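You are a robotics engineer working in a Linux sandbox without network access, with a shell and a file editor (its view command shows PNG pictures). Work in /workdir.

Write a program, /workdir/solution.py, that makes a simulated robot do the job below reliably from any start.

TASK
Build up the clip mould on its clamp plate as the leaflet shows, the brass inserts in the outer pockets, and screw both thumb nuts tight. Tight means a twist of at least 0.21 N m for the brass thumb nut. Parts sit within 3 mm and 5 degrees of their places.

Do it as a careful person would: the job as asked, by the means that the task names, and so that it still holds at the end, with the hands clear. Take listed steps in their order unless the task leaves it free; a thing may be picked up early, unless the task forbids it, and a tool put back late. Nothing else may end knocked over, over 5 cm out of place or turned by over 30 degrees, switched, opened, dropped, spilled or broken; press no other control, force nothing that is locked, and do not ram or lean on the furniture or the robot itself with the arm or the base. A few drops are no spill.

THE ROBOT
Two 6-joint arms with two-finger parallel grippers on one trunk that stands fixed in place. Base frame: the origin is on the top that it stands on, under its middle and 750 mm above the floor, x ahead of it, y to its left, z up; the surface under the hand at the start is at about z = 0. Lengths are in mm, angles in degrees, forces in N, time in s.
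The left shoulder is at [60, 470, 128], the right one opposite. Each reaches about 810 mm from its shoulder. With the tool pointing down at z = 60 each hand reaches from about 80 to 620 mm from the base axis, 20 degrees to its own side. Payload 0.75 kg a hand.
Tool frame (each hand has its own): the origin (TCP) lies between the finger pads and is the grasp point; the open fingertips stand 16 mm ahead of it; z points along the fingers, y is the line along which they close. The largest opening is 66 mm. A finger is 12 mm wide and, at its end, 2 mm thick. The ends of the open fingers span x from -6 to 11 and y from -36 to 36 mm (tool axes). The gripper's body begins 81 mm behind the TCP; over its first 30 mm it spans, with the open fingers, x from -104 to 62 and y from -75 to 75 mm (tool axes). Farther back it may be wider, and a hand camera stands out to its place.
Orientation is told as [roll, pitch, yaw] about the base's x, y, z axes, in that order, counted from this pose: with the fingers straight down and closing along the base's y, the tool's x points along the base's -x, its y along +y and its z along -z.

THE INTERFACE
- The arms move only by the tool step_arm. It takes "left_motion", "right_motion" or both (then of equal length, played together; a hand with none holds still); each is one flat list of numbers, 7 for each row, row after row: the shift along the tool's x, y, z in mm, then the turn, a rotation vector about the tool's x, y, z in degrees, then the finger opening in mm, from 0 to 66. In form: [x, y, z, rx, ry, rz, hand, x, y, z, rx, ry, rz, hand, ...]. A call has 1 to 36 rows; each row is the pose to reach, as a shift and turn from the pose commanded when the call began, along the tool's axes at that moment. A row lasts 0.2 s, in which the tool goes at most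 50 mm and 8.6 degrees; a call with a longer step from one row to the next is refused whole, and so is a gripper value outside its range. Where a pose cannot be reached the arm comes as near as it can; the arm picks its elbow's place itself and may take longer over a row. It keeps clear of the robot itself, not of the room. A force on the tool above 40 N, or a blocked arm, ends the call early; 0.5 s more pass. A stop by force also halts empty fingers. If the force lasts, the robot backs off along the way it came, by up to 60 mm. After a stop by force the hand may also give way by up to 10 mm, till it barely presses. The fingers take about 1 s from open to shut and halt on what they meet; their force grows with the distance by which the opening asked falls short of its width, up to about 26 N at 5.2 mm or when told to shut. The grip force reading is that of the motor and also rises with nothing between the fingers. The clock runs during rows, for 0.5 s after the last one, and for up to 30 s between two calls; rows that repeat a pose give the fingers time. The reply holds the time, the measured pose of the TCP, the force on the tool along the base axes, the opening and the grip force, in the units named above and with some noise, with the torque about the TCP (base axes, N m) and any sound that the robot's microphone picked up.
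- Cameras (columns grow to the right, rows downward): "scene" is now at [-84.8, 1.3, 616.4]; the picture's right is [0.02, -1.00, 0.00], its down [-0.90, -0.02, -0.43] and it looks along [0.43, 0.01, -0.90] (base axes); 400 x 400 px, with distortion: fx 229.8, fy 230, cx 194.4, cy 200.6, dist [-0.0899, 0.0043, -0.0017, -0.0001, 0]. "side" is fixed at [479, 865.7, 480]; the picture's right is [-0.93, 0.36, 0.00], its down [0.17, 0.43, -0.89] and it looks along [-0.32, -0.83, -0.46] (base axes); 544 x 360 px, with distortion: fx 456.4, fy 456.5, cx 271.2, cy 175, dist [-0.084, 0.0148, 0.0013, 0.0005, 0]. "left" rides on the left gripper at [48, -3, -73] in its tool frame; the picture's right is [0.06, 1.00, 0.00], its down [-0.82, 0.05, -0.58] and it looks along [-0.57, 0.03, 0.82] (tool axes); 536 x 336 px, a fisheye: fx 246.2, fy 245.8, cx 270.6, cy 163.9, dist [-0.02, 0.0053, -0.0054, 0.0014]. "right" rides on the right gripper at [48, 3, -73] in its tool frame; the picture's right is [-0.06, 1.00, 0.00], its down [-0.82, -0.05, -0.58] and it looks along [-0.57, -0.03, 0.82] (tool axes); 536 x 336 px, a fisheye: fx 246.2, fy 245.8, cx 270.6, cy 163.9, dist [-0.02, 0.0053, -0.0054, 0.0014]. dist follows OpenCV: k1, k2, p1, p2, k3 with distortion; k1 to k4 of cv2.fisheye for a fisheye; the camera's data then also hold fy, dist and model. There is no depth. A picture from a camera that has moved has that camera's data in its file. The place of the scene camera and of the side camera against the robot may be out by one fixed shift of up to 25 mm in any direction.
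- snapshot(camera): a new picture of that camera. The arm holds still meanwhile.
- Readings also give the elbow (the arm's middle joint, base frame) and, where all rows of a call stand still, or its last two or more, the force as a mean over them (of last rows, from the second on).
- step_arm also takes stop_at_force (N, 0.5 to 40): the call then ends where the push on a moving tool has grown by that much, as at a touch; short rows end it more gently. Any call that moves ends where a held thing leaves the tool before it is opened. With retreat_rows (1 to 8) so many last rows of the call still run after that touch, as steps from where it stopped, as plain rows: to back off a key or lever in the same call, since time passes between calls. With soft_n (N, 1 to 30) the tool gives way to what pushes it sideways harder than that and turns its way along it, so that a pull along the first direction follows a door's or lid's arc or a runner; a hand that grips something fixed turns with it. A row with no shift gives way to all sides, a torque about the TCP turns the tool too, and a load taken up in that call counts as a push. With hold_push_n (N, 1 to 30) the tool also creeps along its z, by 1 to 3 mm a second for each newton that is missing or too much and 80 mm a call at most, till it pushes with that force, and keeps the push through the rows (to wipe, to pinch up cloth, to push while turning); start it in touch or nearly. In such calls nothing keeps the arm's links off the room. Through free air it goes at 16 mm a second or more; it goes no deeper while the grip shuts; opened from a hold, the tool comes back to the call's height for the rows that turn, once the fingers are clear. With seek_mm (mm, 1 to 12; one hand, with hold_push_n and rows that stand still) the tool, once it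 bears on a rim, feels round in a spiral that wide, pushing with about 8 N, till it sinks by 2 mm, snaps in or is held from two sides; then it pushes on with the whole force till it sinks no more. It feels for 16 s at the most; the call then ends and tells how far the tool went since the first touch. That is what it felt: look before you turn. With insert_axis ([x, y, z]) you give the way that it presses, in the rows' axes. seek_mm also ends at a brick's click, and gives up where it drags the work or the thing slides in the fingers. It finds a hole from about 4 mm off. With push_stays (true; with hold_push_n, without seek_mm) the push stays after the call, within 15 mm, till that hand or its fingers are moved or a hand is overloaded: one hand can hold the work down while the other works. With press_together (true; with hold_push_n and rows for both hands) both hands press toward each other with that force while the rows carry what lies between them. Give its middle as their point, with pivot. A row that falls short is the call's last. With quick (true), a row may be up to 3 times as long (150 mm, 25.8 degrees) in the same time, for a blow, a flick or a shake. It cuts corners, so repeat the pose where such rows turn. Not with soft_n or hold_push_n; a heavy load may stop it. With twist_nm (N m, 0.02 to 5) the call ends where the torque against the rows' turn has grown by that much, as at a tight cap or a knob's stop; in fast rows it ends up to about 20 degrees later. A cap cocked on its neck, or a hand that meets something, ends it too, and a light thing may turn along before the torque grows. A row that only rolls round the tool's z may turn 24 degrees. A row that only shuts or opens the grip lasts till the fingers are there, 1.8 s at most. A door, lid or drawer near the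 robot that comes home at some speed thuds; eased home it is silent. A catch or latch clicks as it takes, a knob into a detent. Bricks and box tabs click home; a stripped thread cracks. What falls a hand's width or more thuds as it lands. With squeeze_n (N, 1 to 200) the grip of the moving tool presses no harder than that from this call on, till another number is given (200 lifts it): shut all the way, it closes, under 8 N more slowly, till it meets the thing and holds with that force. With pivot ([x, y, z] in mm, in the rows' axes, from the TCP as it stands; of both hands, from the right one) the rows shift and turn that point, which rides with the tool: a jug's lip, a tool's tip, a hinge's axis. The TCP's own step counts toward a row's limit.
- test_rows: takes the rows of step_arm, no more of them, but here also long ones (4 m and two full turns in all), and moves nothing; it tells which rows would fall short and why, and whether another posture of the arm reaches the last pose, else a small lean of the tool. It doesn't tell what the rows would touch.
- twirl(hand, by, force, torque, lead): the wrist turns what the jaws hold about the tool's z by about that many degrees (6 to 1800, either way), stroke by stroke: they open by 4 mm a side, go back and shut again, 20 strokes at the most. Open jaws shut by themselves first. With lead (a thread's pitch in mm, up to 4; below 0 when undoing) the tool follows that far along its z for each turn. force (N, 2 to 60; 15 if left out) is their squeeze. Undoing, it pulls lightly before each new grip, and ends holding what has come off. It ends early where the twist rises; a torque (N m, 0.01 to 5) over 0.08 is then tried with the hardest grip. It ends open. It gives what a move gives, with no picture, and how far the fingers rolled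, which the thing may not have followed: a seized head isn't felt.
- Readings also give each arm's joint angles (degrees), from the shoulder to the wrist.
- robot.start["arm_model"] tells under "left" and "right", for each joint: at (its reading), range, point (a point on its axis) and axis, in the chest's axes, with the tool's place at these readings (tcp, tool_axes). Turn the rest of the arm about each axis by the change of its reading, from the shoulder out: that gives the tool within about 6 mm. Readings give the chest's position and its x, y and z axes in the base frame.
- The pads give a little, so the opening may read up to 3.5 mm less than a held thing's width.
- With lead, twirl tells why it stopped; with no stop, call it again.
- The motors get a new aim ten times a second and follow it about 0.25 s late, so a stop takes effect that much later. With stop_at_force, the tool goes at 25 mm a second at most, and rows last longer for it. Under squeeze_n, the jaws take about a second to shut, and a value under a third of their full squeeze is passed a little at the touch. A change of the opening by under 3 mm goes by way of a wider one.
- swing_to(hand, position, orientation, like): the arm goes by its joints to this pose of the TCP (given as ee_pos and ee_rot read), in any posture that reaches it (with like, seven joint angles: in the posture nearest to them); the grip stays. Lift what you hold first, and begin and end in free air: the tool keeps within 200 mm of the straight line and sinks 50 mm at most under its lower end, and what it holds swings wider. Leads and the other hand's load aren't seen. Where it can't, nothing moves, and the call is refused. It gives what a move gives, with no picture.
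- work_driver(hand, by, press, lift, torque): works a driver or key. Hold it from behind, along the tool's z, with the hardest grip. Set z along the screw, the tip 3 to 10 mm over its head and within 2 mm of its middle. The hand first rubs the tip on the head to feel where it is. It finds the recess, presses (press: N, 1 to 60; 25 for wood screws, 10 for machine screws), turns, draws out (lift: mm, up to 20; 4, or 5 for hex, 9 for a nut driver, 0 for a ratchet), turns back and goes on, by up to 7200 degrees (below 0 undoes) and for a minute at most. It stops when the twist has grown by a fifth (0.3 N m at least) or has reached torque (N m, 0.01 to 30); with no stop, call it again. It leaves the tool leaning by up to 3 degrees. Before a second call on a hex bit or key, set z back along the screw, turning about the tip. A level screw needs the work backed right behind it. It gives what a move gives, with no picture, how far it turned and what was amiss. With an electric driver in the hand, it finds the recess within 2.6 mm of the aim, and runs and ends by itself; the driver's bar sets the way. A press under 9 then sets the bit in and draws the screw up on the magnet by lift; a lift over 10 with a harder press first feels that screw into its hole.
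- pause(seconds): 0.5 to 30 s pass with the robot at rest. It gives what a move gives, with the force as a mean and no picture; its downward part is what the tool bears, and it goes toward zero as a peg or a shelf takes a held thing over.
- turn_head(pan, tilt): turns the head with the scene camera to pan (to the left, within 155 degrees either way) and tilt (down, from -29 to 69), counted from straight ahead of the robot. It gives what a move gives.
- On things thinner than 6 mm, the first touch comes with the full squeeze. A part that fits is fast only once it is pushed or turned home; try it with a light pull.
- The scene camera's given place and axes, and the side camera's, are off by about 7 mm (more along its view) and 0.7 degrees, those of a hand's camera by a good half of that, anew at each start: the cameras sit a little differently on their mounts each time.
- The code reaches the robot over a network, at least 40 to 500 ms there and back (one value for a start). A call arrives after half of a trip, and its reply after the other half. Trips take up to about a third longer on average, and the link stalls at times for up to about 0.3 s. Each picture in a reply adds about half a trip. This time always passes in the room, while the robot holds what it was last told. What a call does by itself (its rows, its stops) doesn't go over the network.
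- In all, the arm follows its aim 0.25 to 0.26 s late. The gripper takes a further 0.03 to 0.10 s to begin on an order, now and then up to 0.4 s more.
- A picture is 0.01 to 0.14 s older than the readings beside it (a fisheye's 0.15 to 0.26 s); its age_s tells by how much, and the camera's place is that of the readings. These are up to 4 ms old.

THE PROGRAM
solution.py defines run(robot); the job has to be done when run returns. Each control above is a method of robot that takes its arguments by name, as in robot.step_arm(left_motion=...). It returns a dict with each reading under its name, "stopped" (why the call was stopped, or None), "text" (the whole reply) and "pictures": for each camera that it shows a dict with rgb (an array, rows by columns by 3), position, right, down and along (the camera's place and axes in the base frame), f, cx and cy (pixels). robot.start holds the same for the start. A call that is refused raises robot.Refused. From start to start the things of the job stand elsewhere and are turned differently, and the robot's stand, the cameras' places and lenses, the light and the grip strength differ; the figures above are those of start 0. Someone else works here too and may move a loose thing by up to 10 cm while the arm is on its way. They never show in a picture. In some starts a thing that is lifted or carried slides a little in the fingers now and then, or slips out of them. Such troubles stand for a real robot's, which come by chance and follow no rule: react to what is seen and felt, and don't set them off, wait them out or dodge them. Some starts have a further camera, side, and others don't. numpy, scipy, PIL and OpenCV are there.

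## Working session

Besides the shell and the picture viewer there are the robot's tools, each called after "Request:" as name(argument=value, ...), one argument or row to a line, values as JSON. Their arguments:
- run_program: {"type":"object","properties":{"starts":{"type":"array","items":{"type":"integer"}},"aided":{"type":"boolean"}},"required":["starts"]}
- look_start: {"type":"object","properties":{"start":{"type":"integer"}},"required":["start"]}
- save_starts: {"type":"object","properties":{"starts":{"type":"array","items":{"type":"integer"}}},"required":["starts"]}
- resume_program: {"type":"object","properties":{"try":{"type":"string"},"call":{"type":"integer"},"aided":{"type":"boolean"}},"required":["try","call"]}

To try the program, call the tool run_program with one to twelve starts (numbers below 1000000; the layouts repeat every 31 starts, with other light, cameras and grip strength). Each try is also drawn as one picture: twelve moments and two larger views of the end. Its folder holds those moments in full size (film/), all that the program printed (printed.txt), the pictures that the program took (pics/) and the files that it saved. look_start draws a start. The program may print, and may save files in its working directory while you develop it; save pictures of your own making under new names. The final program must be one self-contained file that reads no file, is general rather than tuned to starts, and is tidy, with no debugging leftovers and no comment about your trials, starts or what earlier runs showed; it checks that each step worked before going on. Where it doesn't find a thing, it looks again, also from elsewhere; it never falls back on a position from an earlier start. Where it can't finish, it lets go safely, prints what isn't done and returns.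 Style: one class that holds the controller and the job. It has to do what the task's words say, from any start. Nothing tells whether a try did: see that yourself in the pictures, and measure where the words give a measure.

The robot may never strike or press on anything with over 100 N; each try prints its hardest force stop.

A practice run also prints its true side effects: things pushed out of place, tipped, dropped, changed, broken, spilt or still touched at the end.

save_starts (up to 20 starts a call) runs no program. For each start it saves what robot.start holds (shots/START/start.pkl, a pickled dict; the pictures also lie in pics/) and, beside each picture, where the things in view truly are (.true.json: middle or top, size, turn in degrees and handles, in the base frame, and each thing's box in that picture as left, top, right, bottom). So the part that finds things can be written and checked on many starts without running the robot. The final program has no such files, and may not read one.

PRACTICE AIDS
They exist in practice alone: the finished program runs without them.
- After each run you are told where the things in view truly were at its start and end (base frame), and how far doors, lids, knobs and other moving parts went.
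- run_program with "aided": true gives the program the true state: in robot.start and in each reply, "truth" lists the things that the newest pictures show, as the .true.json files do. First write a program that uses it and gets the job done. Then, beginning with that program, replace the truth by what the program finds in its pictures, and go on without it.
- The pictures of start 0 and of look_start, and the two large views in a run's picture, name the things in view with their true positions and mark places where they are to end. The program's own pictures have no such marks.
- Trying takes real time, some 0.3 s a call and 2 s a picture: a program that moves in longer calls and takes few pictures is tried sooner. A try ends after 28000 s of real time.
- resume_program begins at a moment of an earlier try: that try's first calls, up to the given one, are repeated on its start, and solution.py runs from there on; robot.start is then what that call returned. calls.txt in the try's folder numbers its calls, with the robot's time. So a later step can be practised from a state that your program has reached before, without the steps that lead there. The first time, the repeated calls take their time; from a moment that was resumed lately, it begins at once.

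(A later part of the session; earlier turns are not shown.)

View /workdir/v/m0.png

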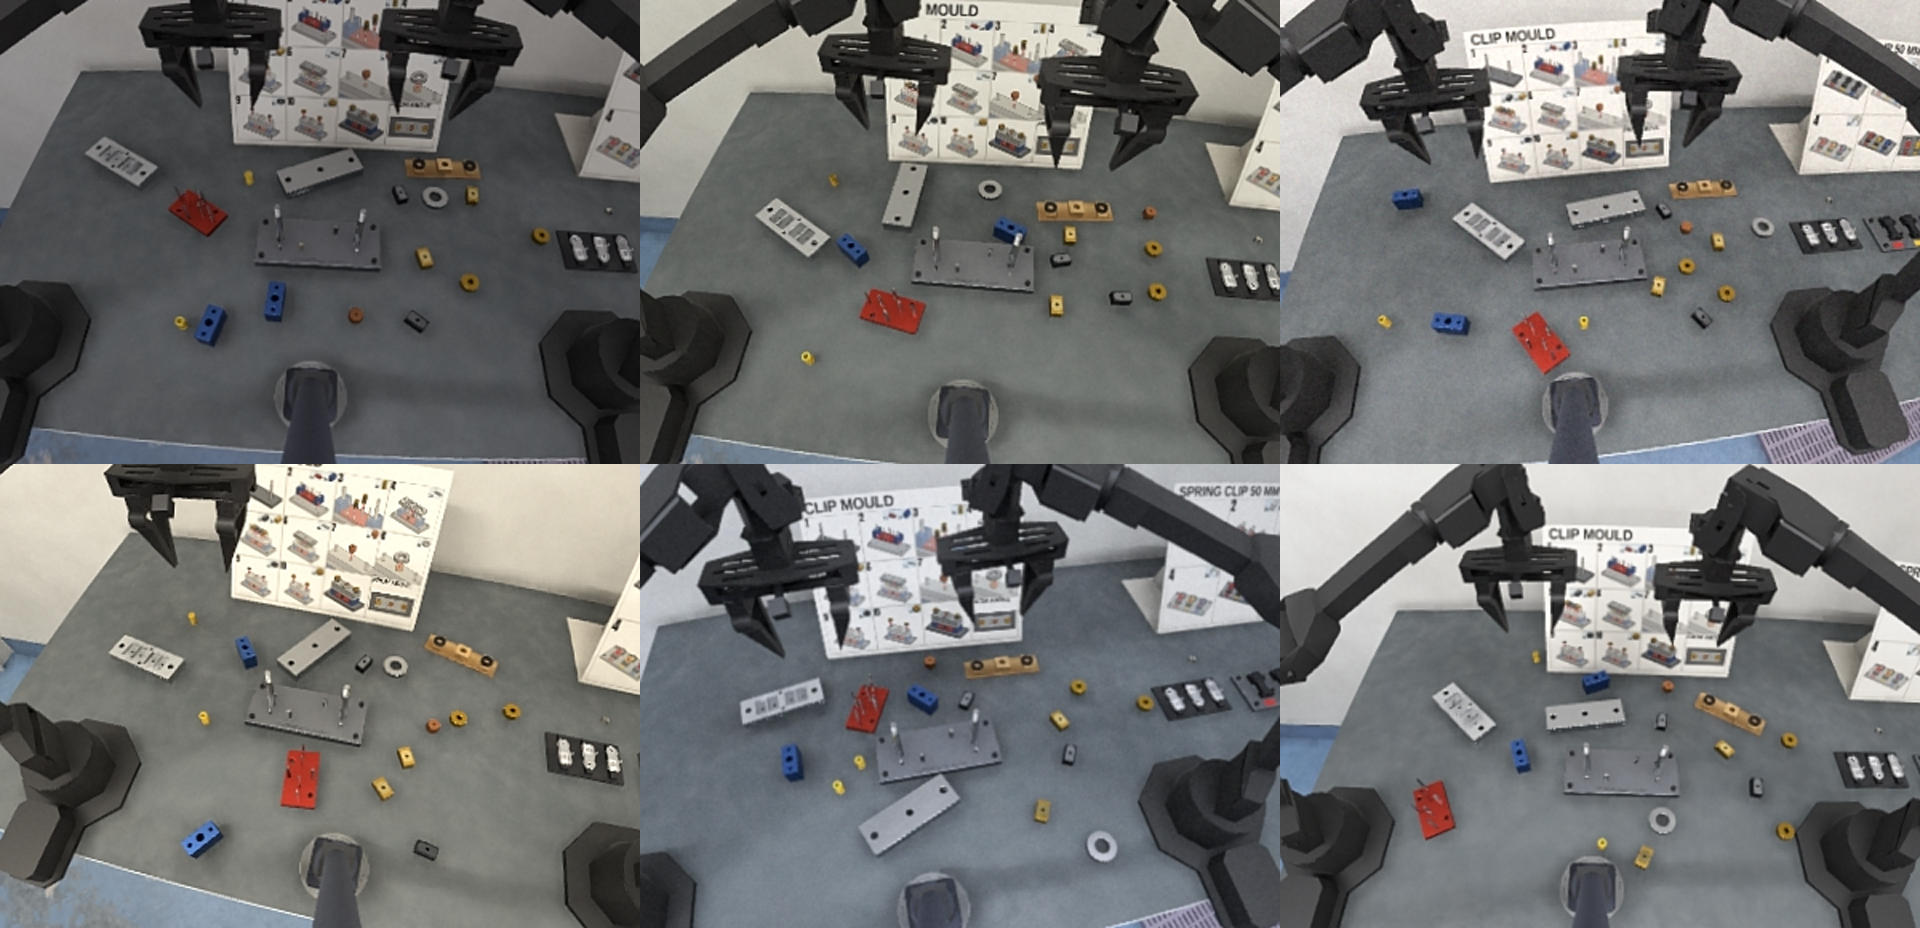

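View /workdir/v/m1.png

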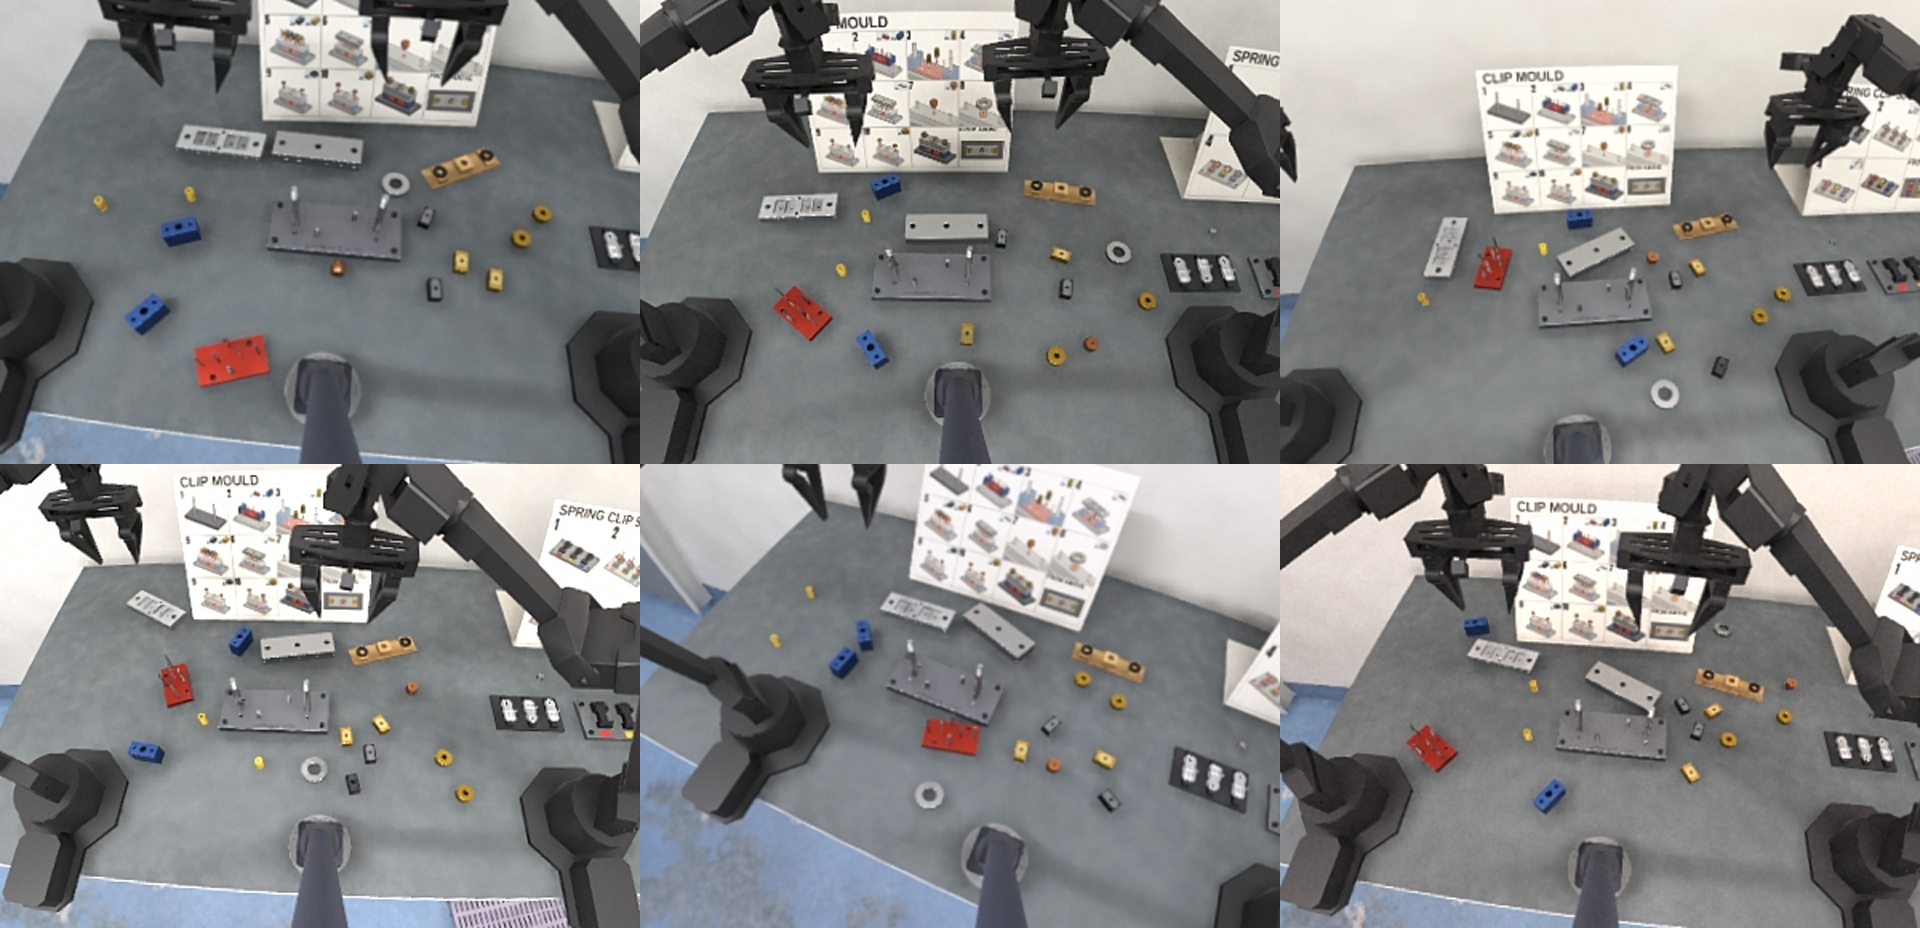

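```bash
cd /workdir; cat > stats.py <<'E'
import json,glob,pickle,numpy as np,collections
D=collections.defaultdict(list)
for i in range(31):
    T={}
    for f in glob.glob(f'shots/{i}/pics/*.true.json'):
        for t in json.load(open(f))['things']:
            T[(t['name'],tuple(t['centre']))]=t
    d=pickle.load(open(f'shots/{i}/start.pkl','rb'))
    print(i,len(T),list(d['pictures']),d['left_ee_pos'],d['left_ee_rot'],d['right_ee_pos'],d['right_ee_rot'],d['head pan, tilt'],d['chest position'],d['arm_model']['left']['point'][1], round(d['pictures']['scene']['f']),round(d['pictures']['left']['f']),d['pictures']['left']['rgb'].shape,d['pictures']['scene']['rgb'].shape)
    for t in T.values(): D[t['name']].append(t['centre']+t['size']+[t['yaw'],t['tilt']])
for k,v in D.items():
    v=np.array(v);print(k,len(v),'\n  ',v.min(0),'\n  ',v.max(0))
E
python3 stats.py
```

```text
0 16 ['scene', 'right', 'left', 'side'] [336.9, 110.6, 260.7] [0.6, 0.4, 0.0] [316.8, -158.5, 261.9] [-0.5, 0.5, 0.1] [1.0, 64.7] [0.0, -0.1, 128.0] [60.0, 470.0, 0.0] 230 246 (336, 536, 3) (400, 400, 3)
1 16 ['scene', 'right', 'left', 'side'] [329.5, 130.4, 261.2] [0.6, 0.3, 0.0] [329.5, -130.0, 261.3] [-0.5, 0.3, 0.1] [2.6, 63.6] [-0.0, 0.1, 127.9] [60.0, 470.0, 0.0] 237 246 (336, 536, 3) (400, 400, 3)
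2 16 ['scene', 'right', 'left', 'side'] [330.7, 127.4, 260.7] [0.6, 0.5, -0.1] [263.8, -120.9, 290.9] [-0.6, 0.3, 0.0] [5.0, 60.8] [-0.0, 0.0, 127.9] [60.0, 470.0, 0.0] 232 246 (336, 536, 3) (400, 400, 3)
3 16 ['scene', 'right', 'left', 'side'] [321.9, 149.0, 260.7] [0.6, 0.4, -0.1] [316.1, -160.7, 261.8] [-0.5, 0.3, 0.1] [-7.0, 60.6] [0.0, -0.1, 127.9] [60.0, 470.0, 0.0] 217 246 (336, 536, 3) (400, 400, 3)
4 16 ['scene', 'right', 'left', 'side'] [272.0, 226.7, 315.8] [0.4, 0.5, -0.1] [300.3, -469.9, 326.5] [-0.1, 0.4, 0.2] [12.6, 62.2] [-0.1, -0.1, 128.1] [60.0, 470.0, 0.0] 226 246 (336, 536, 3) (400, 400, 3)
5 16 ['scene', 'right', 'left', 'side'] [278.0, 85.3, 295.1] [0.8, 0.3, 0.0] [321.1, -149.0, 261.1] [-0.6, 0.5, 0.1] [-10.3, 58.9] [0.1, -0.2, 128.0] [60.0, 470.0, 0.0] 240 246 (336, 536, 3) (400, 400, 3)
6 16 ['scene', 'right', 'left', 'side'] [339.7, 101.4, 261.1] [0.6, 0.4, 0.0] [321.0, -149.7, 261.4] [-0.5, 0.5, 0.2] [1.6, 59.0] [-0.1, -0.2, 128.0] [60.0, 470.0, 0.0] 215 246 (336, 536, 3) (400, 400, 3)
7 16 ['scene', 'right', 'left', 'side'] [301.6, 186.7, 261.6] [0.6, 0.5, 0.1] [346.6, -74.6, 260.1] [-0.7, 0.5, 0.1] [4.6, 64.2] [-0.1, 0.1, 128.3] [60.0, 470.0, 0.0] 253 246 (336, 536, 3) (400, 400, 3)
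8 16 ['scene', 'right', 'left', 'side'] [303.7, 182.1, 261.6] [0.6, 0.5, -0.1] [340.8, -98.3, 261.0] [-0.5, 0.4, 0.0] [1.9, 63.0] [-0.0, 0.2, 127.9] [60.0, 470.0, 0.0] 226 246 (336, 536, 3) (400, 400, 3)
9 16 ['scene', 'right', 'left', 'side'] [396.8, 469.7, 257.5] [0.0, 0.4, -0.3] [363.1, -380.5, 262.6] [-0.2, 0.6, 0.1] [-5.1, 55.6] [0.0, 0.1, 128.1] [60.0, 470.0, 0.0] 218 246 (336, 536, 3) (400, 400, 3)
10 16 ['scene', 'right', 'left', 'side'] [411.6, 359.6, 261.9] [0.3, 0.5, 0.0] [288.8, -28.8, 260.3] [-0.7, 0.3, 0.2] [2.9, 64.0] [-0.0, 0.0, 127.9] [60.0, 470.0, 0.0] 212 246 (336, 536, 3) (400, 400, 3)
11 16 ['scene', 'right', 'left', 'side'] [285.2, 350.1, 318.1] [0.2, 0.5, -0.1] [300.3, -469.7, 325.9] [0.1, 0.4, -0.2] [23.7, 64.3] [0.0, 0.2, 128.1] [60.0, 470.0, 0.0] 219 246 (336, 536, 3) (400, 400, 3)
12 16 ['scene', 'right', 'left', 'side'] [296.1, 194.9, 292.6] [0.4, 0.4, 0.0] [285.8, -51.6, 289.6] [-0.7, 0.3, 0.0] [6.6, 60.9] [-0.0, -0.0, 128.0] [60.0, 470.0, 0.0] 216 246 (336, 536, 3) (400, 400, 3)
13 16 ['scene', 'right', 'left', 'side'] [333.6, 120.1, 260.4] [0.6, 0.4, 0.0] [337.7, -106.3, 260.0] [-0.6, 0.5, 0.1] [-5.1, 64.2] [0.3, -0.0, 128.0] [60.0, 470.0, 0.0] 226 246 (336, 536, 3) (400, 400, 3)
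14 16 ['scene', 'right', 'left', 'side'] [389.9, 321.1, 262.1] [0.4, 0.4, 0.0] [285.9, -50.2, 287.3] [-0.7, 0.4, 0.0] [5.5, 52.3] [0.0, 0.0, 127.9] [60.0, 470.0, 0.0] 227 246 (336, 536, 3) (400, 400, 3)
15 16 ['scene', 'right', 'left', 'side'] [322.7, 146.6, 261.4] [0.6, 0.4, -0.1] [337.3, -108.7, 260.4] [-0.6, 0.4, 0.0] [-6.7, 54.4] [-0.0, -0.2, 127.9] [60.0, 470.0, 0.0] 212 246 (336, 536, 3) (400, 400, 3)
16 16 ['scene', 'right', 'left', 'side'] [264.7, 119.7, 301.3] [0.6, 0.3, 0.0] [341.2, -95.5, 260.3] [-0.6, 0.4, 0.1] [1.8, 62.8] [-0.0, 0.1, 128.2] [60.0, 470.0, 0.0] 220 246 (336, 536, 3) (400, 400, 3)
17 16 ['scene', 'right', 'left', 'side'] [369.1, 448.0, 284.3] [0.2, 0.5, 0.0] [300.6, -470.0, 326.2] [-0.1, 0.3, 0.0] [23.6, 65.2] [0.1, -0.1, 127.9] [60.0, 470.0, 0.0] 214 246 (336, 536, 3) (400, 400, 3)
18 16 ['scene', 'right', 'left', 'side'] [269.7, 107.3, 297.2] [0.7, 0.4, 0.0] [333.8, -117.6, 260.7] [-0.6, 0.5, 0.2] [-3.7, 54.7] [0.1, -0.0, 128.0] [60.0, 470.0, 0.0] 217 246 (336, 536, 3) (400, 400, 3)
19 16 ['scene', 'right', 'left', 'side'] [353.9, 327.3, 262.3] [0.3, 0.5, -0.1] [284.2, -59.6, 290.9] [-0.6, 0.3, 0.0] [10.1, 68.5] [-0.2, 0.2, 128.0] [60.0, 470.0, 0.0] 227 246 (336, 536, 3) (400, 400, 3)
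20 16 ['scene', 'right', 'left', 'side'] [396.6, 470.5, 283.0] [-0.1, 0.6, -0.1] [366.2, -313.6, 288.3] [-0.1, 0.6, 0.2] [-5.0, 61.9] [-0.1, -0.1, 127.9] [60.0, 470.0, 0.0] 223 246 (336, 536, 3) (400, 400, 3)
21 16 ['scene', 'right', 'left', 'side'] [296.5, 194.1, 314.6] [0.5, 0.3, 0.0] [288.7, -28.4, 260.0] [-0.7, 0.4, 0.1] [10.0, 65.4] [0.1, -0.1, 127.9] [60.0, 470.0, 0.0] 251 246 (336, 536, 3) (400, 400, 3)
22 16 ['scene', 'right', 'left', 'side'] [326.5, 137.5, 261.6] [0.6, 0.4, 0.0] [313.8, -165.2, 261.9] [-0.4, 0.4, 0.1] [-0.5, 64.1] [-0.1, -0.1, 128.0] [60.0, 470.0, 0.0] 252 246 (336, 536, 3) (400, 400, 3)
23 16 ['scene', 'right', 'left', 'side'] [341.6, 95.8, 260.4] [0.7, 0.5, 0.0] [314.9, -162.3, 261.4] [-0.5, 0.4, 0.0] [-8.9, 68.8] [0.2, 0.2, 128.1] [60.0, 470.0, 0.0] 241 246 (336, 536, 3) (400, 400, 3)
24 16 ['scene', 'right', 'left', 'side'] [296.1, 194.7, 297.2] [0.4, 0.3, 0.0] [287.3, -41.8, 259.7] [-0.7, 0.4, 0.2] [-2.4, 60.3] [-0.0, 0.0, 127.8] [60.0, 470.0, 0.0] 250 246 (336, 536, 3) (400, 400, 3)
25 16 ['scene', 'right', 'left', 'side'] [310.8, 280.2, 298.5] [0.2, 0.4, 0.0] [300.5, -470.0, 326.5] [-0.1, 0.3, 0.2] [12.2, 59.7] [0.0, -0.0, 128.2] [60.0, 470.0, 0.0] 237 246 (336, 536, 3) (400, 400, 3)
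26 16 ['scene', 'right', 'left', 'side'] [316.2, 159.7, 261.6] [0.5, 0.4, -0.1] [338.6, -105.7, 260.8] [-0.5, 0.4, 0.1] [-0.2, 59.7] [-0.1, 0.1, 127.9] [60.0, 470.0, 0.0] 236 246 (336, 536, 3) (400, 400, 3)
27 16 ['scene', 'right', 'left', 'side'] [325.6, 139.7, 261.2] [0.5, 0.4, 0.0] [337.8, -107.5, 260.5] [-0.6, 0.4, 0.2] [-2.5, 65.5] [-0.1, 0.1, 128.0] [60.0, 470.0, 0.0] 245 246 (336, 536, 3) (400, 400, 3)
28 16 ['scene', 'right', 'left', 'side'] [327.6, 135.2, 260.9] [0.6, 0.4, 0.0] [396.5, -469.6, 257.4] [-0.1, 0.5, 0.0] [8.0, 65.8] [0.1, -0.0, 127.9] [60.0, 470.0, 0.0] 218 246 (336, 536, 3) (400, 400, 3)
29 16 ['scene', 'right', 'left', 'side'] [277.4, 221.0, 309.1] [0.5, 0.4, 0.0] [337.5, -109.3, 260.9] [-0.6, 0.4, 0.0] [2.5, 57.8] [-0.0, 0.2, 128.1] [60.0, 470.0, 0.0] 212 246 (336, 536, 3) (400, 400, 3)
30 16 ['scene', 'right', 'left', 'side'] [332.7, 122.0, 261.6] [0.5, 0.4, -0.1] [331.3, -127.6, 260.4] [-0.7, 0.3, 0.1] [-3.5, 60.0] [-0.1, -0.0, 127.9] [60.0, 470.0, 0.0] 233 246 (336, 536, 3) (400, 400, 3)
blue spacer block 62 
   [  -1. -131.   17.   26.   56.   34. -175.    0.] 
   [611. 460.  17.  26.  56.  34. 173.   0.]
yellow return spring 62 
   [  31.  -28.   12.   14.   14.   23. -175.    0.] 
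   [508. 602.  12.  14.  14.  23. 180.   0.]
thick black washer 62 
   [ 340. -385.   16.   26.   26.    5. -119.    0.] 
   [494.  70.  16.  26.  26.   5. -61.   0.]
red ejector plate 31 
   [  34.   45.   29.  100.   56.   58. -174.    0.] 
   [432. 473.  29. 100.  56.  58. 174.   0.]
pocketed core plate 31 
   [ 159.  148.    9.  160.   56.   18. -135.    0.] 
   [547. 602.   9. 160.  56.  18. 176.   0.]
brass core insert 62 
   [  56. -340.    8.   20.   34.   16. -142.    0.] 
   [460.  22.   8.  20.  34.  16. 161.   0.]
black core insert 62 
   [  40. -324.    8.   20.   34.   16. -163.    0.] 
   [402.  76.   8.  20.  34.  16. 178.   0.]
cavity cover plate 31 
   [ 153. -100.   11.  160.   56.   22. -166.    0.] 
   [441. 211.  11. 160.  56.  22. 147.   0.]
copper sprue bush 31 
   [  41. -446.   12.   24.   24.   24. -171.    0.] 
   [520. 198.  12.  24.  24.  24. 173.  90.]
steel locating ring 31 
   [  43. -433.    5.   48.   48.   10. -179.    0.] 
   [602. 136.   5.  48.  48.  10. 173.   0.]
brass thumb nut 31 
   [  66. -452.    9.   30.   30.   17. -178.    0.] 
   [464. -45.   9.  30.  30.  17. 172.   0.]
```

Request:
look_start(
  start=9,
)

```text
clock: 0.0
left_ee_pos: [396.8, 469.7, 257.5]
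left_ee_rot: [0.0, 0.4, -0.3]
left_force: [0.5, -0.2, -0.8]
left_ft_torque: [0.02, 0.0, -0.01]
left_opening: 65.9
left_grip_force: 0.0
left_joint angles: [0.0, -3.9, 0.0, 88.9, 0.0, 95.4, -0.3]
left_elbow: [98.9, 470.1, 431.0]
right_ee_pos: [363.1, -380.5, 262.6]
right_ee_rot: [-0.2, 0.6, 0.1]
right_force: [-0.1, -0.5, -0.3]
right_ft_torque: [-0.03, -0.01, -0.02]
right_opening: 65.9
right_grip_force: 0.1
right_joint angles: [16.5, -7.6, 0.0, 92.0, 0.0, 96.2, 16.3]
right_elbow: [78.8, -464.0, 433.0]
chest position: [0.0, 0.1, 128.1]
chest axes: [[1.0, 0.0, 0.0], [0.0, 1.0, 0.0], [0.0, 0.0, 1.0]]
head pan, tilt: [-5.1, 55.6]
pictures: runs/003_start9/pics/000_scene.png, runs/003_start9/pics/000_right.png, runs/003_start9/pics/000_left.png, runs/003_start9/pics/000_side.png
```

```bash
cd /workdir; cat > stats2.py <<'E'
import json,glob,pickle,numpy as np,collections
for i in range(31):
    T={}
    for f in glob.glob(f'shots/{i}/pics/*.true.json'):
        for t in json.load(open(f))['things']:
            T[(t['name'],tuple(t['centre']))]=t
    s=''
    for k in sorted(T):
        t=T[k]; w=t['name'].split()
        s+=f"{w[0][:3]}{w[-1][:3]}({t['centre'][0]:.0f},{t['centre'][1]:.0f},{t['yaw']:.0f}{',T%d z%s'%(t['tilt'],t['foot_top_z']) if t['tilt'] else ''}) "
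    print(i,s)
E
python3 stats2.py; ls runs runs/*
```

```text
0 blains(266,-273,-105) blains(308,-179,-106) blublo(117,246,73) blublo(246,312,83) brains(181,-133,-84) brains(290,-225,-70) branut(344,-357,-36) cavpla(402,-75,-166) copbus(108,-202,-5) pocpla(368,326,-86) redpla(129,45,103) sterin(450,-414,18) thiwas(436,-320,-94) thiwas(442,-217,-94) yelspr(192,393,-96) yelspr(374,81,87) 
1 blains(129,-164,143) blains(383,-151,-73) blublo(101,161,75) blublo(147,64,87) brains(246,-185,-75) brains(390,-291,83) branut(202,-259,126) cavpla(423,4,-64) copbus(131,-65,-147) pocpla(433,406,60) redpla(321,227,57) sterin(383,-219,113) thiwas(457,-192,-88) thiwas(462,-296,-88) yelspr(104,211,-105) yelspr(403,140,-140) 
2 blains(221,-264,3) blains(289,-160,14) blublo(269,222,-37) blublo(337,-64,154) brains(195,-147,90) brains(345,-180,-93) branut(330,-340,-178) cavpla(411,145,-5) copbus(411,-345,58) pocpla(313,354,-122) redpla(163,132,-101) sterin(447,-23,61) thiwas(406,-145,-84) thiwas(416,-248,-84) yelspr(65,253,54) yelspr(440,303,75) 
3 blains(128,-241,-58) blains(380,-226,-71) blublo(161,206,-11) blublo(466,329,3) brains(200,-175,-113) brains(288,-319,-97) branut(236,-239,12) cavpla(393,-100,-81) copbus(324,-259,55) pocpla(362,148,-135) redpla(117,51,32) sterin(317,-433,20) thiwas(437,-385,-91) thiwas(439,-281,-91) yelspr(142,-28,-18) yelspr(180,332,-18) 
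4 blains(60,-138,-12) blains(402,13,-117) blublo(-1,208,53) blublo(373,251,-54) brains(146,-57,-49) brains(212,-90,-66) branut(351,-282,-73) cavpla(417,118,147) copbus(282,-131,173) pocpla(322,455,76) redpla(137,82,-174) sterin(412,-50,-24) thiwas(462,-234,-108) thiwas(494,-135,-108) yelspr(211,283,-171) yelspr(446,400,114) 
5 blains(210,-279,-117) blains(361,-124,-125) blublo(283,206,-84) blublo(374,-41,-47) brains(118,-199,-116) brains(281,-285,-69) branut(349,-348,-70) cavpla(153,14,-65) copbus(465,-69,132) pocpla(428,232,-80) redpla(383,67,-22) sterin(43,-276,149) thiwas(434,-266,-93) thiwas(440,-162,-93) yelspr(223,128,64) yelspr(265,88,18) 
6 blains(190,-309,-100) blains(334,-136,-99) blublo(239,146,-71) blublo(429,4,25) brains(56,-87,-115) brains(271,-260,-50) branut(104,-345,90) cavpla(341,25,99) copbus(423,-155,-171) pocpla(346,286,-132) redpla(129,298,-152) sterin(123,-123,-9) thiwas(340,-335,-119) thiwas(391,-244,-119) yelspr(76,-15,180) yelspr(508,148,-58) 
7 blains(173,-161,-87) blains(305,-152,-111) blublo(86,269,-129) blublo(231,251,21) brains(199,-259,-98) brains(225,-206,-96) branut(334,-358,84) cavpla(431,44,88) copbus(195,-9,89,T90 z[-2.0, 26.0]) pocpla(432,224,-93) redpla(34,133,-72) sterin(372,-100,-24) thiwas(402,-179,-61) thiwas(453,-270,-61) yelspr(277,409,-119) yelspr(310,255,-76) 
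8 blains(194,-196,-100) blains(301,-83,-98) blublo(73,143,128) blublo(420,155,-151) brains(105,-15,-96) brains(264,-194,159) branut(170,-343,172) cavpla(319,25,91) copbus(87,-225,-134) pocpla(369,333,-87) redpla(140,281,54) sterin(274,-311,-118) thiwas(417,-266,-98) thiwas(431,-163,-98) yelspr(223,219,-154) yelspr(348,189,-6) 
9 blains(113,-263,-123) blains(302,-222,-90) blublo(155,-107,-150) blublo(475,-37,-175) brains(168,-173,-69) brains(328,-275,-73) branut(249,-438,99) cavpla(382,-66,-64) copbus(355,-182,-153) pocpla(423,255,-7) redpla(365,152,-11) sterin(77,-154,-89) thiwas(437,-280,-80) thiwas(456,-382,-80) yelspr(294,285,96) yelspr(401,46,-70) 
10 blains(116,-56,-76) blains(178,-88,-83) blublo(158,340,173) blublo(439,193,65) brains(212,-43,-83) brains(241,-112,-57) branut(104,-259,160) cavpla(428,65,99) copbus(325,-179,99) pocpla(547,428,-120) redpla(325,322,22) sterin(143,15,7) thiwas(420,-79,-71) thiwas(453,-177,-71) yelspr(149,118,70) yelspr(238,243,-86) 
11 blains(168,-152,146) blains(266,-17,-115) blublo(232,411,82) blublo(311,408,-54) brains(195,20,-82) brains(238,-125,-9) branut(392,-45,-118) cavpla(439,153,67) copbus(187,-43,-12) pocpla(422,337,-89) redpla(172,146,103) sterin(56,136,-79) thiwas(465,-139,-91) thiwas(467,-35,-91) yelspr(228,587,-24) yelspr(383,602,-66) 
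12 blains(291,-173,-106) blains(351,-143,-63) blublo(117,101,56) blublo(527,357,-163) brains(195,-155,124) brains(344,-208,-142) branut(347,-362,78) cavpla(383,-12,63) copbus(435,-390,159) pocpla(444,269,-100) redpla(194,360,58) sterin(602,-254,34) thiwas(414,-304,-103) thiwas(438,-203,-103) yelspr(243,169,-103) yelspr(364,181,-73) 
13 blains(172,-258,-69) blains(314,-78,-131) blublo(57,203,151) blublo(309,17,26) brains(278,-173,-137) brains(287,-227,-104) branut(196,-327,168) cavpla(411,-24,-78) copbus(136,-167,64) pocpla(406,291,-87) redpla(255,284,-15) sterin(370,-420,29) thiwas(354,-161,-67) thiwas(394,-257,-67) yelspr(111,47,5) yelspr(311,146,166) 
14 blains(105,-141,-62) blains(349,-184,-163) blublo(75,295,96) blublo(611,283,-16) brains(107,-87,62) brains(416,-285,0) branut(343,-347,107) cavpla(399,93,-72) copbus(405,-38,-66) pocpla(450,300,-87) redpla(334,383,-40) sterin(151,30,-122) thiwas(444,-102,-83) thiwas(457,-205,-83) yelspr(134,239,-100) yelspr(178,262,-111) 
15 blains(93,-295,-103) blains(325,-194,-88) blublo(151,280,17) blublo(376,262,56) brains(225,-208,-95) brains(232,-252,-91) branut(213,-350,-83) cavpla(367,-53,-80) copbus(292,-356,-80) pocpla(495,266,112) redpla(366,110,-40) sterin(99,-95,-164) thiwas(397,-289,-91) thiwas(399,-185,-91) yelspr(121,19,40) yelspr(169,209,-36) 
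16 blains(237,-187,-88) blains(289,-209,-91) blublo(188,-53,-10) blublo(314,413,16) brains(232,-141,110) brains(341,-291,83) branut(172,-309,164) cavpla(417,-37,-28) copbus(345,-390,-71) pocpla(422,201,52) redpla(208,345,16) sterin(160,-196,96) thiwas(435,-274,-101) thiwas(455,-172,-101) yelspr(183,79,138) yelspr(472,327,-9) 
17 blains(111,76,-74) blains(345,66,-98) blublo(135,223,-82) blublo(165,334,-107) brains(140,22,-89) brains(240,-85,161) branut(111,-133,-10) cavpla(441,211,-79) copbus(347,135,-68) pocpla(159,602,164) redpla(342,473,23) sterin(454,-150,79) thiwas(446,70,-82) thiwas(461,-33,-82) yelspr(208,241,3) yelspr(313,350,-109) 
18 blains(125,-143,172) blains(259,-161,-98) blublo(79,309,-124) blublo(110,83,-107) brains(81,-89,-82) brains(131,-235,-59) branut(166,-306,-74) cavpla(360,-59,-91) copbus(94,-355,53) pocpla(284,189,176) redpla(392,82,-167) sterin(299,-395,37) thiwas(390,-183,-79) thiwas(409,-285,-79) yelspr(121,192,-98) yelspr(411,166,29) 
19 blains(169,39,-130) blains(184,-165,-122) blublo(130,-31,-85) blublo(251,357,-158) brains(199,-32,-59) brains(214,-113,-56) branut(376,-257,-36) cavpla(406,78,73) copbus(41,-216,-153) pocpla(355,487,167) redpla(343,270,13) sterin(182,-310,86) thiwas(361,-162,-103) thiwas(384,-61,-103) yelspr(41,151,43) yelspr(433,239,-15) 
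20 blains(71,-195,46) blains(378,-195,62) blublo(105,-131,-119) blublo(112,38,158) brains(230,-207,-105) brains(379,-276,-59) branut(115,-281,120) cavpla(410,-63,90) copbus(520,-446,147) pocpla(435,292,81) redpla(237,220,129) sterin(363,-383,46) thiwas(459,-254,-89) thiwas(461,-358,-89) yelspr(192,113,-174) yelspr(355,60,23) 
21 blains(268,-103,-116) blains(281,-176,-65) blublo(13,186,-124) blublo(121,217,-17) brains(109,7,-55) brains(460,-340,-77) branut(296,-264,154) cavpla(368,-38,1) copbus(347,63,83) pocpla(309,461,-32) redpla(334,295,-154) sterin(485,-238,173) thiwas(399,-227,-97) thiwas(412,-124,-97) yelspr(389,203,151) yelspr(430,268,92) 
22 blains(40,-149,-139) blains(131,-170,-111) blublo(84,135,-6) blublo(105,5,51) brains(189,-254,-120) brains(225,-177,57) branut(66,-325,106) cavpla(370,-38,-130) copbus(254,-255,23) pocpla(334,153,68) redpla(239,333,174) sterin(354,-180,-102) thiwas(424,-330,-90) thiwas(424,-226,-90) yelspr(242,164,-145) yelspr(439,152,-21) 
23 blains(267,-314,-86) blains(267,-223,-85) blublo(149,203,68) blublo(250,292,-1) brains(116,-224,-86) brains(310,-154,-98) branut(268,-452,-80) cavpla(363,-4,-102) copbus(211,-300,128) pocpla(422,180,-92) redpla(326,156,96) sterin(141,-70,-179) thiwas(379,-282,-104) thiwas(405,-181,-104) yelspr(31,239,-131) yelspr(210,132,-175) 
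24 blains(304,-286,178) blains(307,-149,142) blublo(183,200,-71) blublo(242,352,99) brains(128,-155,-111) brains(421,-130,-113) branut(188,-270,-75) cavpla(409,-52,-3) copbus(451,-438,-74) pocpla(506,314,110) redpla(349,258,-62) sterin(405,64,-109) thiwas(421,-216,-86) thiwas(429,-319,-86) yelspr(341,388,36) yelspr(388,155,131) 
25 blains(242,-142,-139) blains(380,-69,-90) blublo(255,460,-154) blublo(323,303,-107) brains(175,-70,-102) brains(183,-134,-101) branut(116,-215,-18) cavpla(427,33,-141) copbus(418,198,-115) pocpla(428,388,-78) redpla(54,198,82) sterin(123,75,-98) thiwas(433,-244,-101) thiwas(453,-142,-101) yelspr(169,137,-8) yelspr(265,249,-11) 
26 blains(112,-324,125) blains(297,-173,-95) blublo(145,-7,-69) blublo(242,339,-145) brains(223,-168,-85) brains(304,-239,-140) branut(464,-290,-59) cavpla(437,-50,-57) copbus(492,-353,60) pocpla(463,248,-101) redpla(346,250,129) sterin(135,-173,-165) thiwas(397,-297,-91) thiwas(398,-193,-91) yelspr(161,46,-27) yelspr(182,178,-15) 
27 blains(164,-114,94) blains(353,-154,-101) blublo(179,294,13) blublo(195,165,36) brains(268,-155,-9) brains(350,-101,87) branut(123,-341,-51) cavpla(436,-50,-103) copbus(374,-381,-41) pocpla(505,327,10) redpla(338,217,-47) sterin(104,-15,108) thiwas(454,-204,-89) thiwas(456,-308,-89) yelspr(127,148,163) yelspr(351,94,150) 
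28 blains(122,-186,-107) blains(301,-169,-99) blublo(158,48,82) blublo(169,-86,-104) brains(186,-150,-90) brains(271,-222,-65) branut(218,-253,167) cavpla(424,-9,131) copbus(360,-283,130) pocpla(418,197,-72) redpla(51,318,-100) sterin(384,-167,-40) thiwas(473,-211,-88) thiwas(477,-315,-88) yelspr(166,215,-108) yelspr(370,322,91) 
29 blains(98,-194,-33) blains(328,-122,-117) blublo(167,343,12) blublo(400,186,-55) brains(185,-98,-86) brains(368,-200,-94) branut(282,-356,-67) cavpla(415,25,-56) copbus(391,-146,-106) pocpla(546,328,1) redpla(396,294,91) sterin(496,-373,-60) thiwas(453,-100,-83) thiwas(466,-203,-83) yelspr(187,48,-60) yelspr(261,194,89) 
30 blains(199,-267,121) blains(263,-181,-73) blublo(125,-36,-139) blublo(148,33,-99) brains(71,-119,48) brains(390,-161,-42) branut(346,-237,-17) cavpla(411,73,-61) copbus(389,-377,24) pocpla(175,171,55) redpla(432,304,106) sterin(370,-57,-91) thiwas(450,-200,-93) thiwas(455,-96,-93) yelspr(257,293,-123) yelspr(273,241,134) 
runs:
003_start9

runs/003_start9:
pics
```

View /workdir/runs/003_start9/pics/000_side.png

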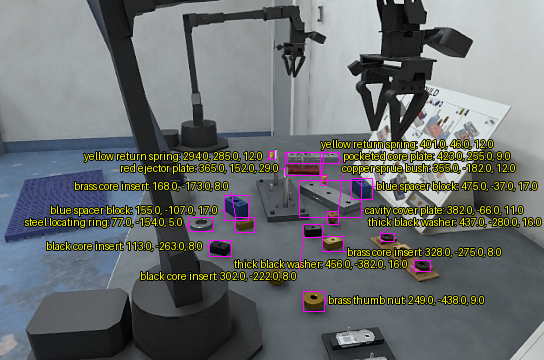

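```bash
cd /workdir; cat > geo.py <<'E'
import numpy as np, cv2, json, pickle
from scipy.spatial.transform import Rotation as Rot
class Cam:
    def __init__(s,d):
        s.p=np.array(d['position'],float)
        R=np.array([d['right'],d['down'],d['along']],float).T
        u,_,v=np.linalg.svd(R); s.R=u@v
        s.fx,s.fy,s.cx,s.cy=d['f'],d['fy'],d['cx'],d['cy']; s.k=np.array(d['dist'],float); s.fish=d['model']=='fisheye'
        s.K=np.array([[s.fx,0,s.cx],[0,s.fy,s.cy],[0,0,1]])
    def projc(s,X):
        X=np.asarray(X,float); x,y,z=X[...,0],X[...,1],X[...,2]; k=s.k
        if s.fish:
            r=np.hypot(x,y)+1e-12; t=np.arctan2(r,z); t2=t*t
            g=t*(1+t2*(k[0]+t2*(k[1]+t2*(k[2]+t2*k[3]))))/r
            a,b=x*g,y*g
        else:
            x=x/z;y=y/z;r2=x*x+y*y;g=1+r2*(k[0]+r2*(k[1]+r2*k[4]))
            a=x*g+2*k[2]*x*y+k[3]*(r2+2*x*x); b=y*g+k[2]*(r2+2*y*y)+2*k[3]*x*y
        return np.stack([s.fx*a+s.cx,s.fy*b+s.cy],-1)
    def proj(s,X): return s.projc((np.asarray(X,float)-s.p)@s.R)
    def rayc(s,uv):
        uv=np.asarray(uv,float); sh=uv.shape[:-1]; q=uv.reshape(-1,1,2)
        if s.fish:
            a=(q[:,0,0]-s.cx)/s.fx;b=(q[:,0,1]-s.cy)/s.fy;d=np.hypot(a,b)+1e-12;t=d.copy();k=s.k
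            for _ in range(12):
                t2=t*t;t=d/(1+t2*(k[0]+t2*(k[1]+t2*(k[2]+t2*k[3]))))
            r=np.stack([np.sin(t)*a/d,np.sin(t)*b/d,np.cos(t)],-1)
        else:
            n=cv2.undistortPoints(q,s.K,s.k)[:,0]; r=np.c_[n,np.ones(len(n))]; r/=np.linalg.norm(r,axis=1)[:,None]
        return r.reshape(sh+(3,))
    def ray(s,uv): return s.rayc(uv)@s.R.T
    def plane(s,uv,z):
        d=s.ray(uv); return s.p+d*((z-s.p[2])/d[...,2])[...,None]
def tri(cams,uvs):
    A=np.zeros((3,3));b=np.zeros(3)
    for c,u in zip(cams,uvs):
        d=c.ray(u);P=np.eye(3)-np.outer(d,d);A+=P;b+=P@c.p
    return np.linalg.solve(A,b)
def load(f): return Cam(json.load(open(f)))
E
python3 -c "
from geo import *
s=load('shots/0/pics/000_scene.json');d=load('shots/0/pics/000_side.json')
print(s.plane(np.array([[470,358],[835,355]])/3,0))
print(tri([s,d],[np.array([445,40])/3,np.array([-60,290])/2.5]),tri([s,d],[np.array([880,40])/3,np.array([17,130])/2.5]))
print(s.plane(np.array([[487,492],[707,490],[710,571],[485,571]])/3,12))
print(tri([s,d],[np.array([521,470])/3,np.array([565,356])/2.5]),tri([s,d],[np.array([672,476])/3,np.array([522,301])/2.5]))
"
```

```text
[[ 528.88867993  148.66744097    0.        ]
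 [ 545.62369749 -295.85320395    0.        ]]
[662.28111775 149.79793278 276.06017871] [ 669.64363912 -272.08333977  285.00803532]
[[ 326.91811267  109.88158505   12.        ]
 [ 333.70752575 -122.00396716   12.        ]
 [ 237.05295483 -119.03822506   12.        ]
 [ 233.07042393  104.42420559   12.        ]]
[266.15982134  62.8273132  128.50063887] [265.48737568 -68.2006966  127.69354535]
```

```bash
cd /workdir; cat > lib0.py <<'E'
import numpy as np, cv2, pickle, time
from scipy.spatial.transform import Rotation as Rot
DOWN=np.diag([-1.,1.,-1.])
def rpy(a): return Rot.from_euler('xyz',a,degrees=True).as_matrix()@DOWN
class X:
    def __init__(s,robot):
        s.r=robot; s.last=robot.start; s.open={'left':66,'right':66}; s.log=[]
        s.keep('start',robot.start)
    def keep(s,tag,rep):
        s.last=rep; s.log.append((tag,rep))
    def pose(s,h): return np.array(s.last[h+'_ee_pos']),rpy(s.last[h+'_ee_rot'])
    def rows(s,h,p,R,v=30,w=6,op=None,hold=0):
        p0,R0=s.pose(h)
        d=R0.T@(np.array(p)-p0); rv=Rot.from_matrix(R0.T@R).as_rotvec(degrees=True)
        n=int(max(1,np.ceil(np.linalg.norm(d)/v),np.ceil(np.linalg.norm(rv)/w)))
        if op is not None: s.open[h]=op
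        out=[]
        for i in list(range(1,n+1))+[n]*hold: out+=[*(d*i/n),*(rv*i/n),s.open[h]]
        return [float(x) for x in out]
    def go(s,h,p,R,v=30,w=6,op=None,hold=0,**kw):
        t=time.time()
        rep=s.r.step_arm(**{h+'_motion':s.rows(h,p,R,v,w,op,hold)},**kw)
        s.keep('go',rep); s.show(h,'go %s'%np.round(p,1),time.time()-t); return rep
    def show(s,h,tag,dt=0):
        r=s.last
        print(f"{r['clock']:.1f} {h} {tag} -> {r[h+'_ee_pos']} {r[h+'_ee_rot']} F{r[h+'_force']} op {r[h+'_opening']} g {r[h+'_grip_force']} st {r['stopped']} pics {list(r['pictures'])} {dt:.1f}s")
    def snap(s,c):
        t=time.time(); rep=s.r.snapshot(camera=c); s.log.append(('snap',rep)); 
        if 'left_ee_pos' in rep: s.last=rep
        print('snap',c,round(time.time()-t,1)); return rep
    def save(s): pickle.dump(s.log,open('log.pkl','wb'))
E
cat lib0.py > solution.py; cat >> solution.py <<'E'
def run(robot):
    x=X(robot)
    print(robot.start.get('truth'))
    x.go('left',[250,350,260],rpy([0,0,0]))
    print(x.last['text'])
    n=np.array([-0.9,0,0.42]); up=np.array([0.42,0,0.9])
    R=rpy([0,-40,0])
    for s_ in (215,130,55):
        for y in (-220,-115,-10,95)[::1 if s_!=130 else -1]:
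            c=np.array([535,y,0])+up*s_
            cam=c+n*165
            p=cam-R@np.array([48,3,-73])+up*15
            x.go('right',p,R,hold=2)
            r=x.snap('right')
    print(r['text'],r.keys())
    x.go('right',[300,-60,260],rpy([0,0,0]),hold=2)
    x.snap('right'); x.snap('scene')
    x.save()
E
```

```text
(no output)
```

Request:
run_program(
  starts=[0],
  aided=true,
)

```text
start 0: the program ran to its end; ended at 26 s after 28 calls; force stops 0; side effects: none; picture: runs/004_start0/film.png
truly, at the start (base frame, mm): blue spacer block middle [246.0, 312.0, 17.0], turned 83.0 degrees; yellow return spring middle [374.0, 81.0, 12.0], turned 87.0 degrees; thick black washer middle [442.0, -217.0, 16.0], turned -94.0 degrees; blue spacer block middle [117.0, 246.0, 17.0], turned 73.0 degrees; yellow return spring middle [192.0, 393.0, 12.0], turned -96.0 degrees; thick black washer middle [436.0, -320.0, 16.0], turned -94.0 degrees; red ejector plate middle [129.0, 45.0, 29.0], turned 103.0 degrees; pocketed core plate middle [368.0, 326.0, 9.0], turned -86.0 degrees; brass core insert middle [181.0, -133.0, 8.0], turned -84.0 degrees; black core insert middle [308.0, -179.0, 8.0], turned -106.0 degrees; black core insert middle [266.0, -273.0, 8.0], turned -105.0 degrees; brass core insert middle [290.0, -225.0, 8.0], turned -70.0 degrees; cavity cover plate middle [402.0, -75.0, 11.0], turned -166.0 degrees; copper sprue bush middle [108.0, -202.0, 12.0], turned -5.0 degrees; steel locating ring middle [450.0, -414.0, 5.0], turned 18.0 degrees; brass thumb nut middle [344.0, -357.0, 9.0], turned -36.0 degrees
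truly, at the end (base frame, mm): blue spacer block middle [246.0, 312.0, 17.0], turned 83.0 degrees; yellow return spring middle [374.0, 81.0, 12.0], turned 87.0 degrees; thick black washer middle [442.0, -217.0, 16.0], turned -94.0 degrees; blue spacer block middle [117.0, 246.0, 17.0], turned 73.0 degrees; yellow return spring middle [192.0, 393.0, 12.0], turned -96.0 degrees; thick black washer middle [436.0, -320.0, 16.0], turned -94.0 degrees; red ejector plate middle [129.0, 45.0, 29.0], turned 103.0 degrees; pocketed core plate middle [368.0, 326.0, 9.0], turned -86.0 degrees; brass core insert middle [181.0, -133.0, 8.0], turned -84.0 degrees; black core insert middle [308.0, -179.0, 8.0], turned -106.0 degrees; black core insert middle [266.0, -273.0, 8.0], turned -105.0 degrees; brass core insert middle [290.0, -225.0, 8.0], turned -70.0 degrees; cavity cover plate middle [402.0, -75.0, 11.0], turned -166.0 degrees; copper sprue bush middle [108.0, -202.0, 12.0], turned -5.0 degrees; steel locating ring middle [450.0, -414.0, 5.0], turned 18.0 degrees; brass thumb nut middle [344.0, -357.0, 9.0], turned -36.0 degrees
elbow: [0.0, 509.1, 425.0]
right_ee_pos: [316.7, -158.6, 261.7]
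right_ee_rot: [-0.5, 0.5, 0.1]
right_force: [3.0, 3.3, 3.0]
right_ft_torque: [-0.14, 0.15, 0.03]
right_opening: 65.9
right_grip_force: 0.1
right_joint angles: [50.5, 9.8, 0.0, 71.0, 0.1, 99.9, 50.3]
right_elbow: [130.0, -385.2, 413.8]
left joints allow a turn about the tool's z of: [200.0, -140.0]
chest position: [0.0, -0.1, 128.0]
chest axes: [[1.0, 0.0, 0.0], [0.0, 1.0, 0.0], [0.0, 0.0, 1.0]]
head pan, tilt: [1.0, 64.7]
5.2 right go [ 566.8 -223.   251.2] -> [564.0, -224.3, 252.9] [0.5, -39.5, -0.3] F[-9.6, -5.9, -3.8] op 65.9 g 0.0 st None pics [] 1.9s
snap right 1.5
7.0 right go [ 566.8 -118.   251.2] -> [567.6, -116.8, 251.9] [-0.4, -40.3, 0.3] F[-12.3, -12.5, -6.5] op 65.9 g 0.2 st None pics [] 1.1s
snap right 1.0
8.2 right go [566.8 -13.  251.2] -> [568.2, -87.3, 251.7] [-0.1, -40.4, -0.1] F[-4.4, -5.1, -0.9] op 65.9 g 0.0 st None pics [] 0.9s
snap right 1.0
9.1 right go [566.8  92.  251.2] -> [567.2, -85.8, 251.3] [-0.2, -40.3, -0.1] F[-3.8, -3.6, -0.3] op 65.9 g 0.1 st None pics [] 0.6s
snap right 1.0
10.0 right go [531.1  92.  174.7] -> [566.0, -82.5, 248.5] [-0.2, -40.4, 0.0] F[-1.5, -3.1, 0.8] op 65.9 g 0.1 st None pics [] 0.8s
snap right 0.9
11.9 right go [531.1 -13.  174.7] -> [531.2, -13.4, 176.7] [-0.1, -39.9, 0.2] F[-2.6, -2.0, 2.0] op 65.9 g 0.0 st None pics [] 1.5s
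snap right 1.3
13.8 right go [ 531.1 -118.   174.7] -> [532.4, -114.2, 151.7] [-1.6, -38.7, 1.3] F[10.5, 11.1, 1.6] op 65.9 g 0.0 st None pics [] 1.8s
snap right 1.0
15.7 right go [ 531.1 -223.   174.7] -> [531.8, -222.5, 175.5] [0.9, -40.0, -0.7] F[8.7, 7.5, 1.9] op 65.9 g 0.1 st None pics [] 1.1s
snap right 1.1
17.4 right go [ 499.6 -223.   107.2] -> [500.6, -224.4, 113.8] [0.7, -40.4, -1.0] F[6.3, 4.8, 0.2] op 65.9 g 0.1 st None pics [] 1.0s
snap right 1.1
19.3 right go [ 499.6 -118.   107.2] -> [495.6, -119.4, 118.3] [0.5, -41.0, -0.1] F[-7.2, -8.1, -0.7] op 65.9 g 0.0 st None pics [] 1.1s
snap right 1.0
21.2 right go [499.6 -13.  107.2] -> [501.1, -14.2, 105.8] [-0.4, -40.1, 0.4] F[-8.6, -13.4, -1.8] op 65.9 g 0.0 st None pics [] 1.3s
snap right 1.1
22.4 right go [499.6  92.  107.2] -> [500.5, 31.8, 105.6] [-0.1, -40.0, 0.1] F[-3.9, -6.2, 1.1] op 65.9 g 0.0 st None pics [] 0.8s
snap right 1.2
taken dict_keys(['stopped', 'text', 'taken', 'truth', 'pictures'])
25.3 right go [300 -60 260] -> [301.3, -57.3, 242.7] [-1.9, 0.7, 0.0] F[7.0, 11.5, 3.7] op 65.9 g 0.0 st None pics [] 2.3s
snap right 1.1
snap scene 0.5
```

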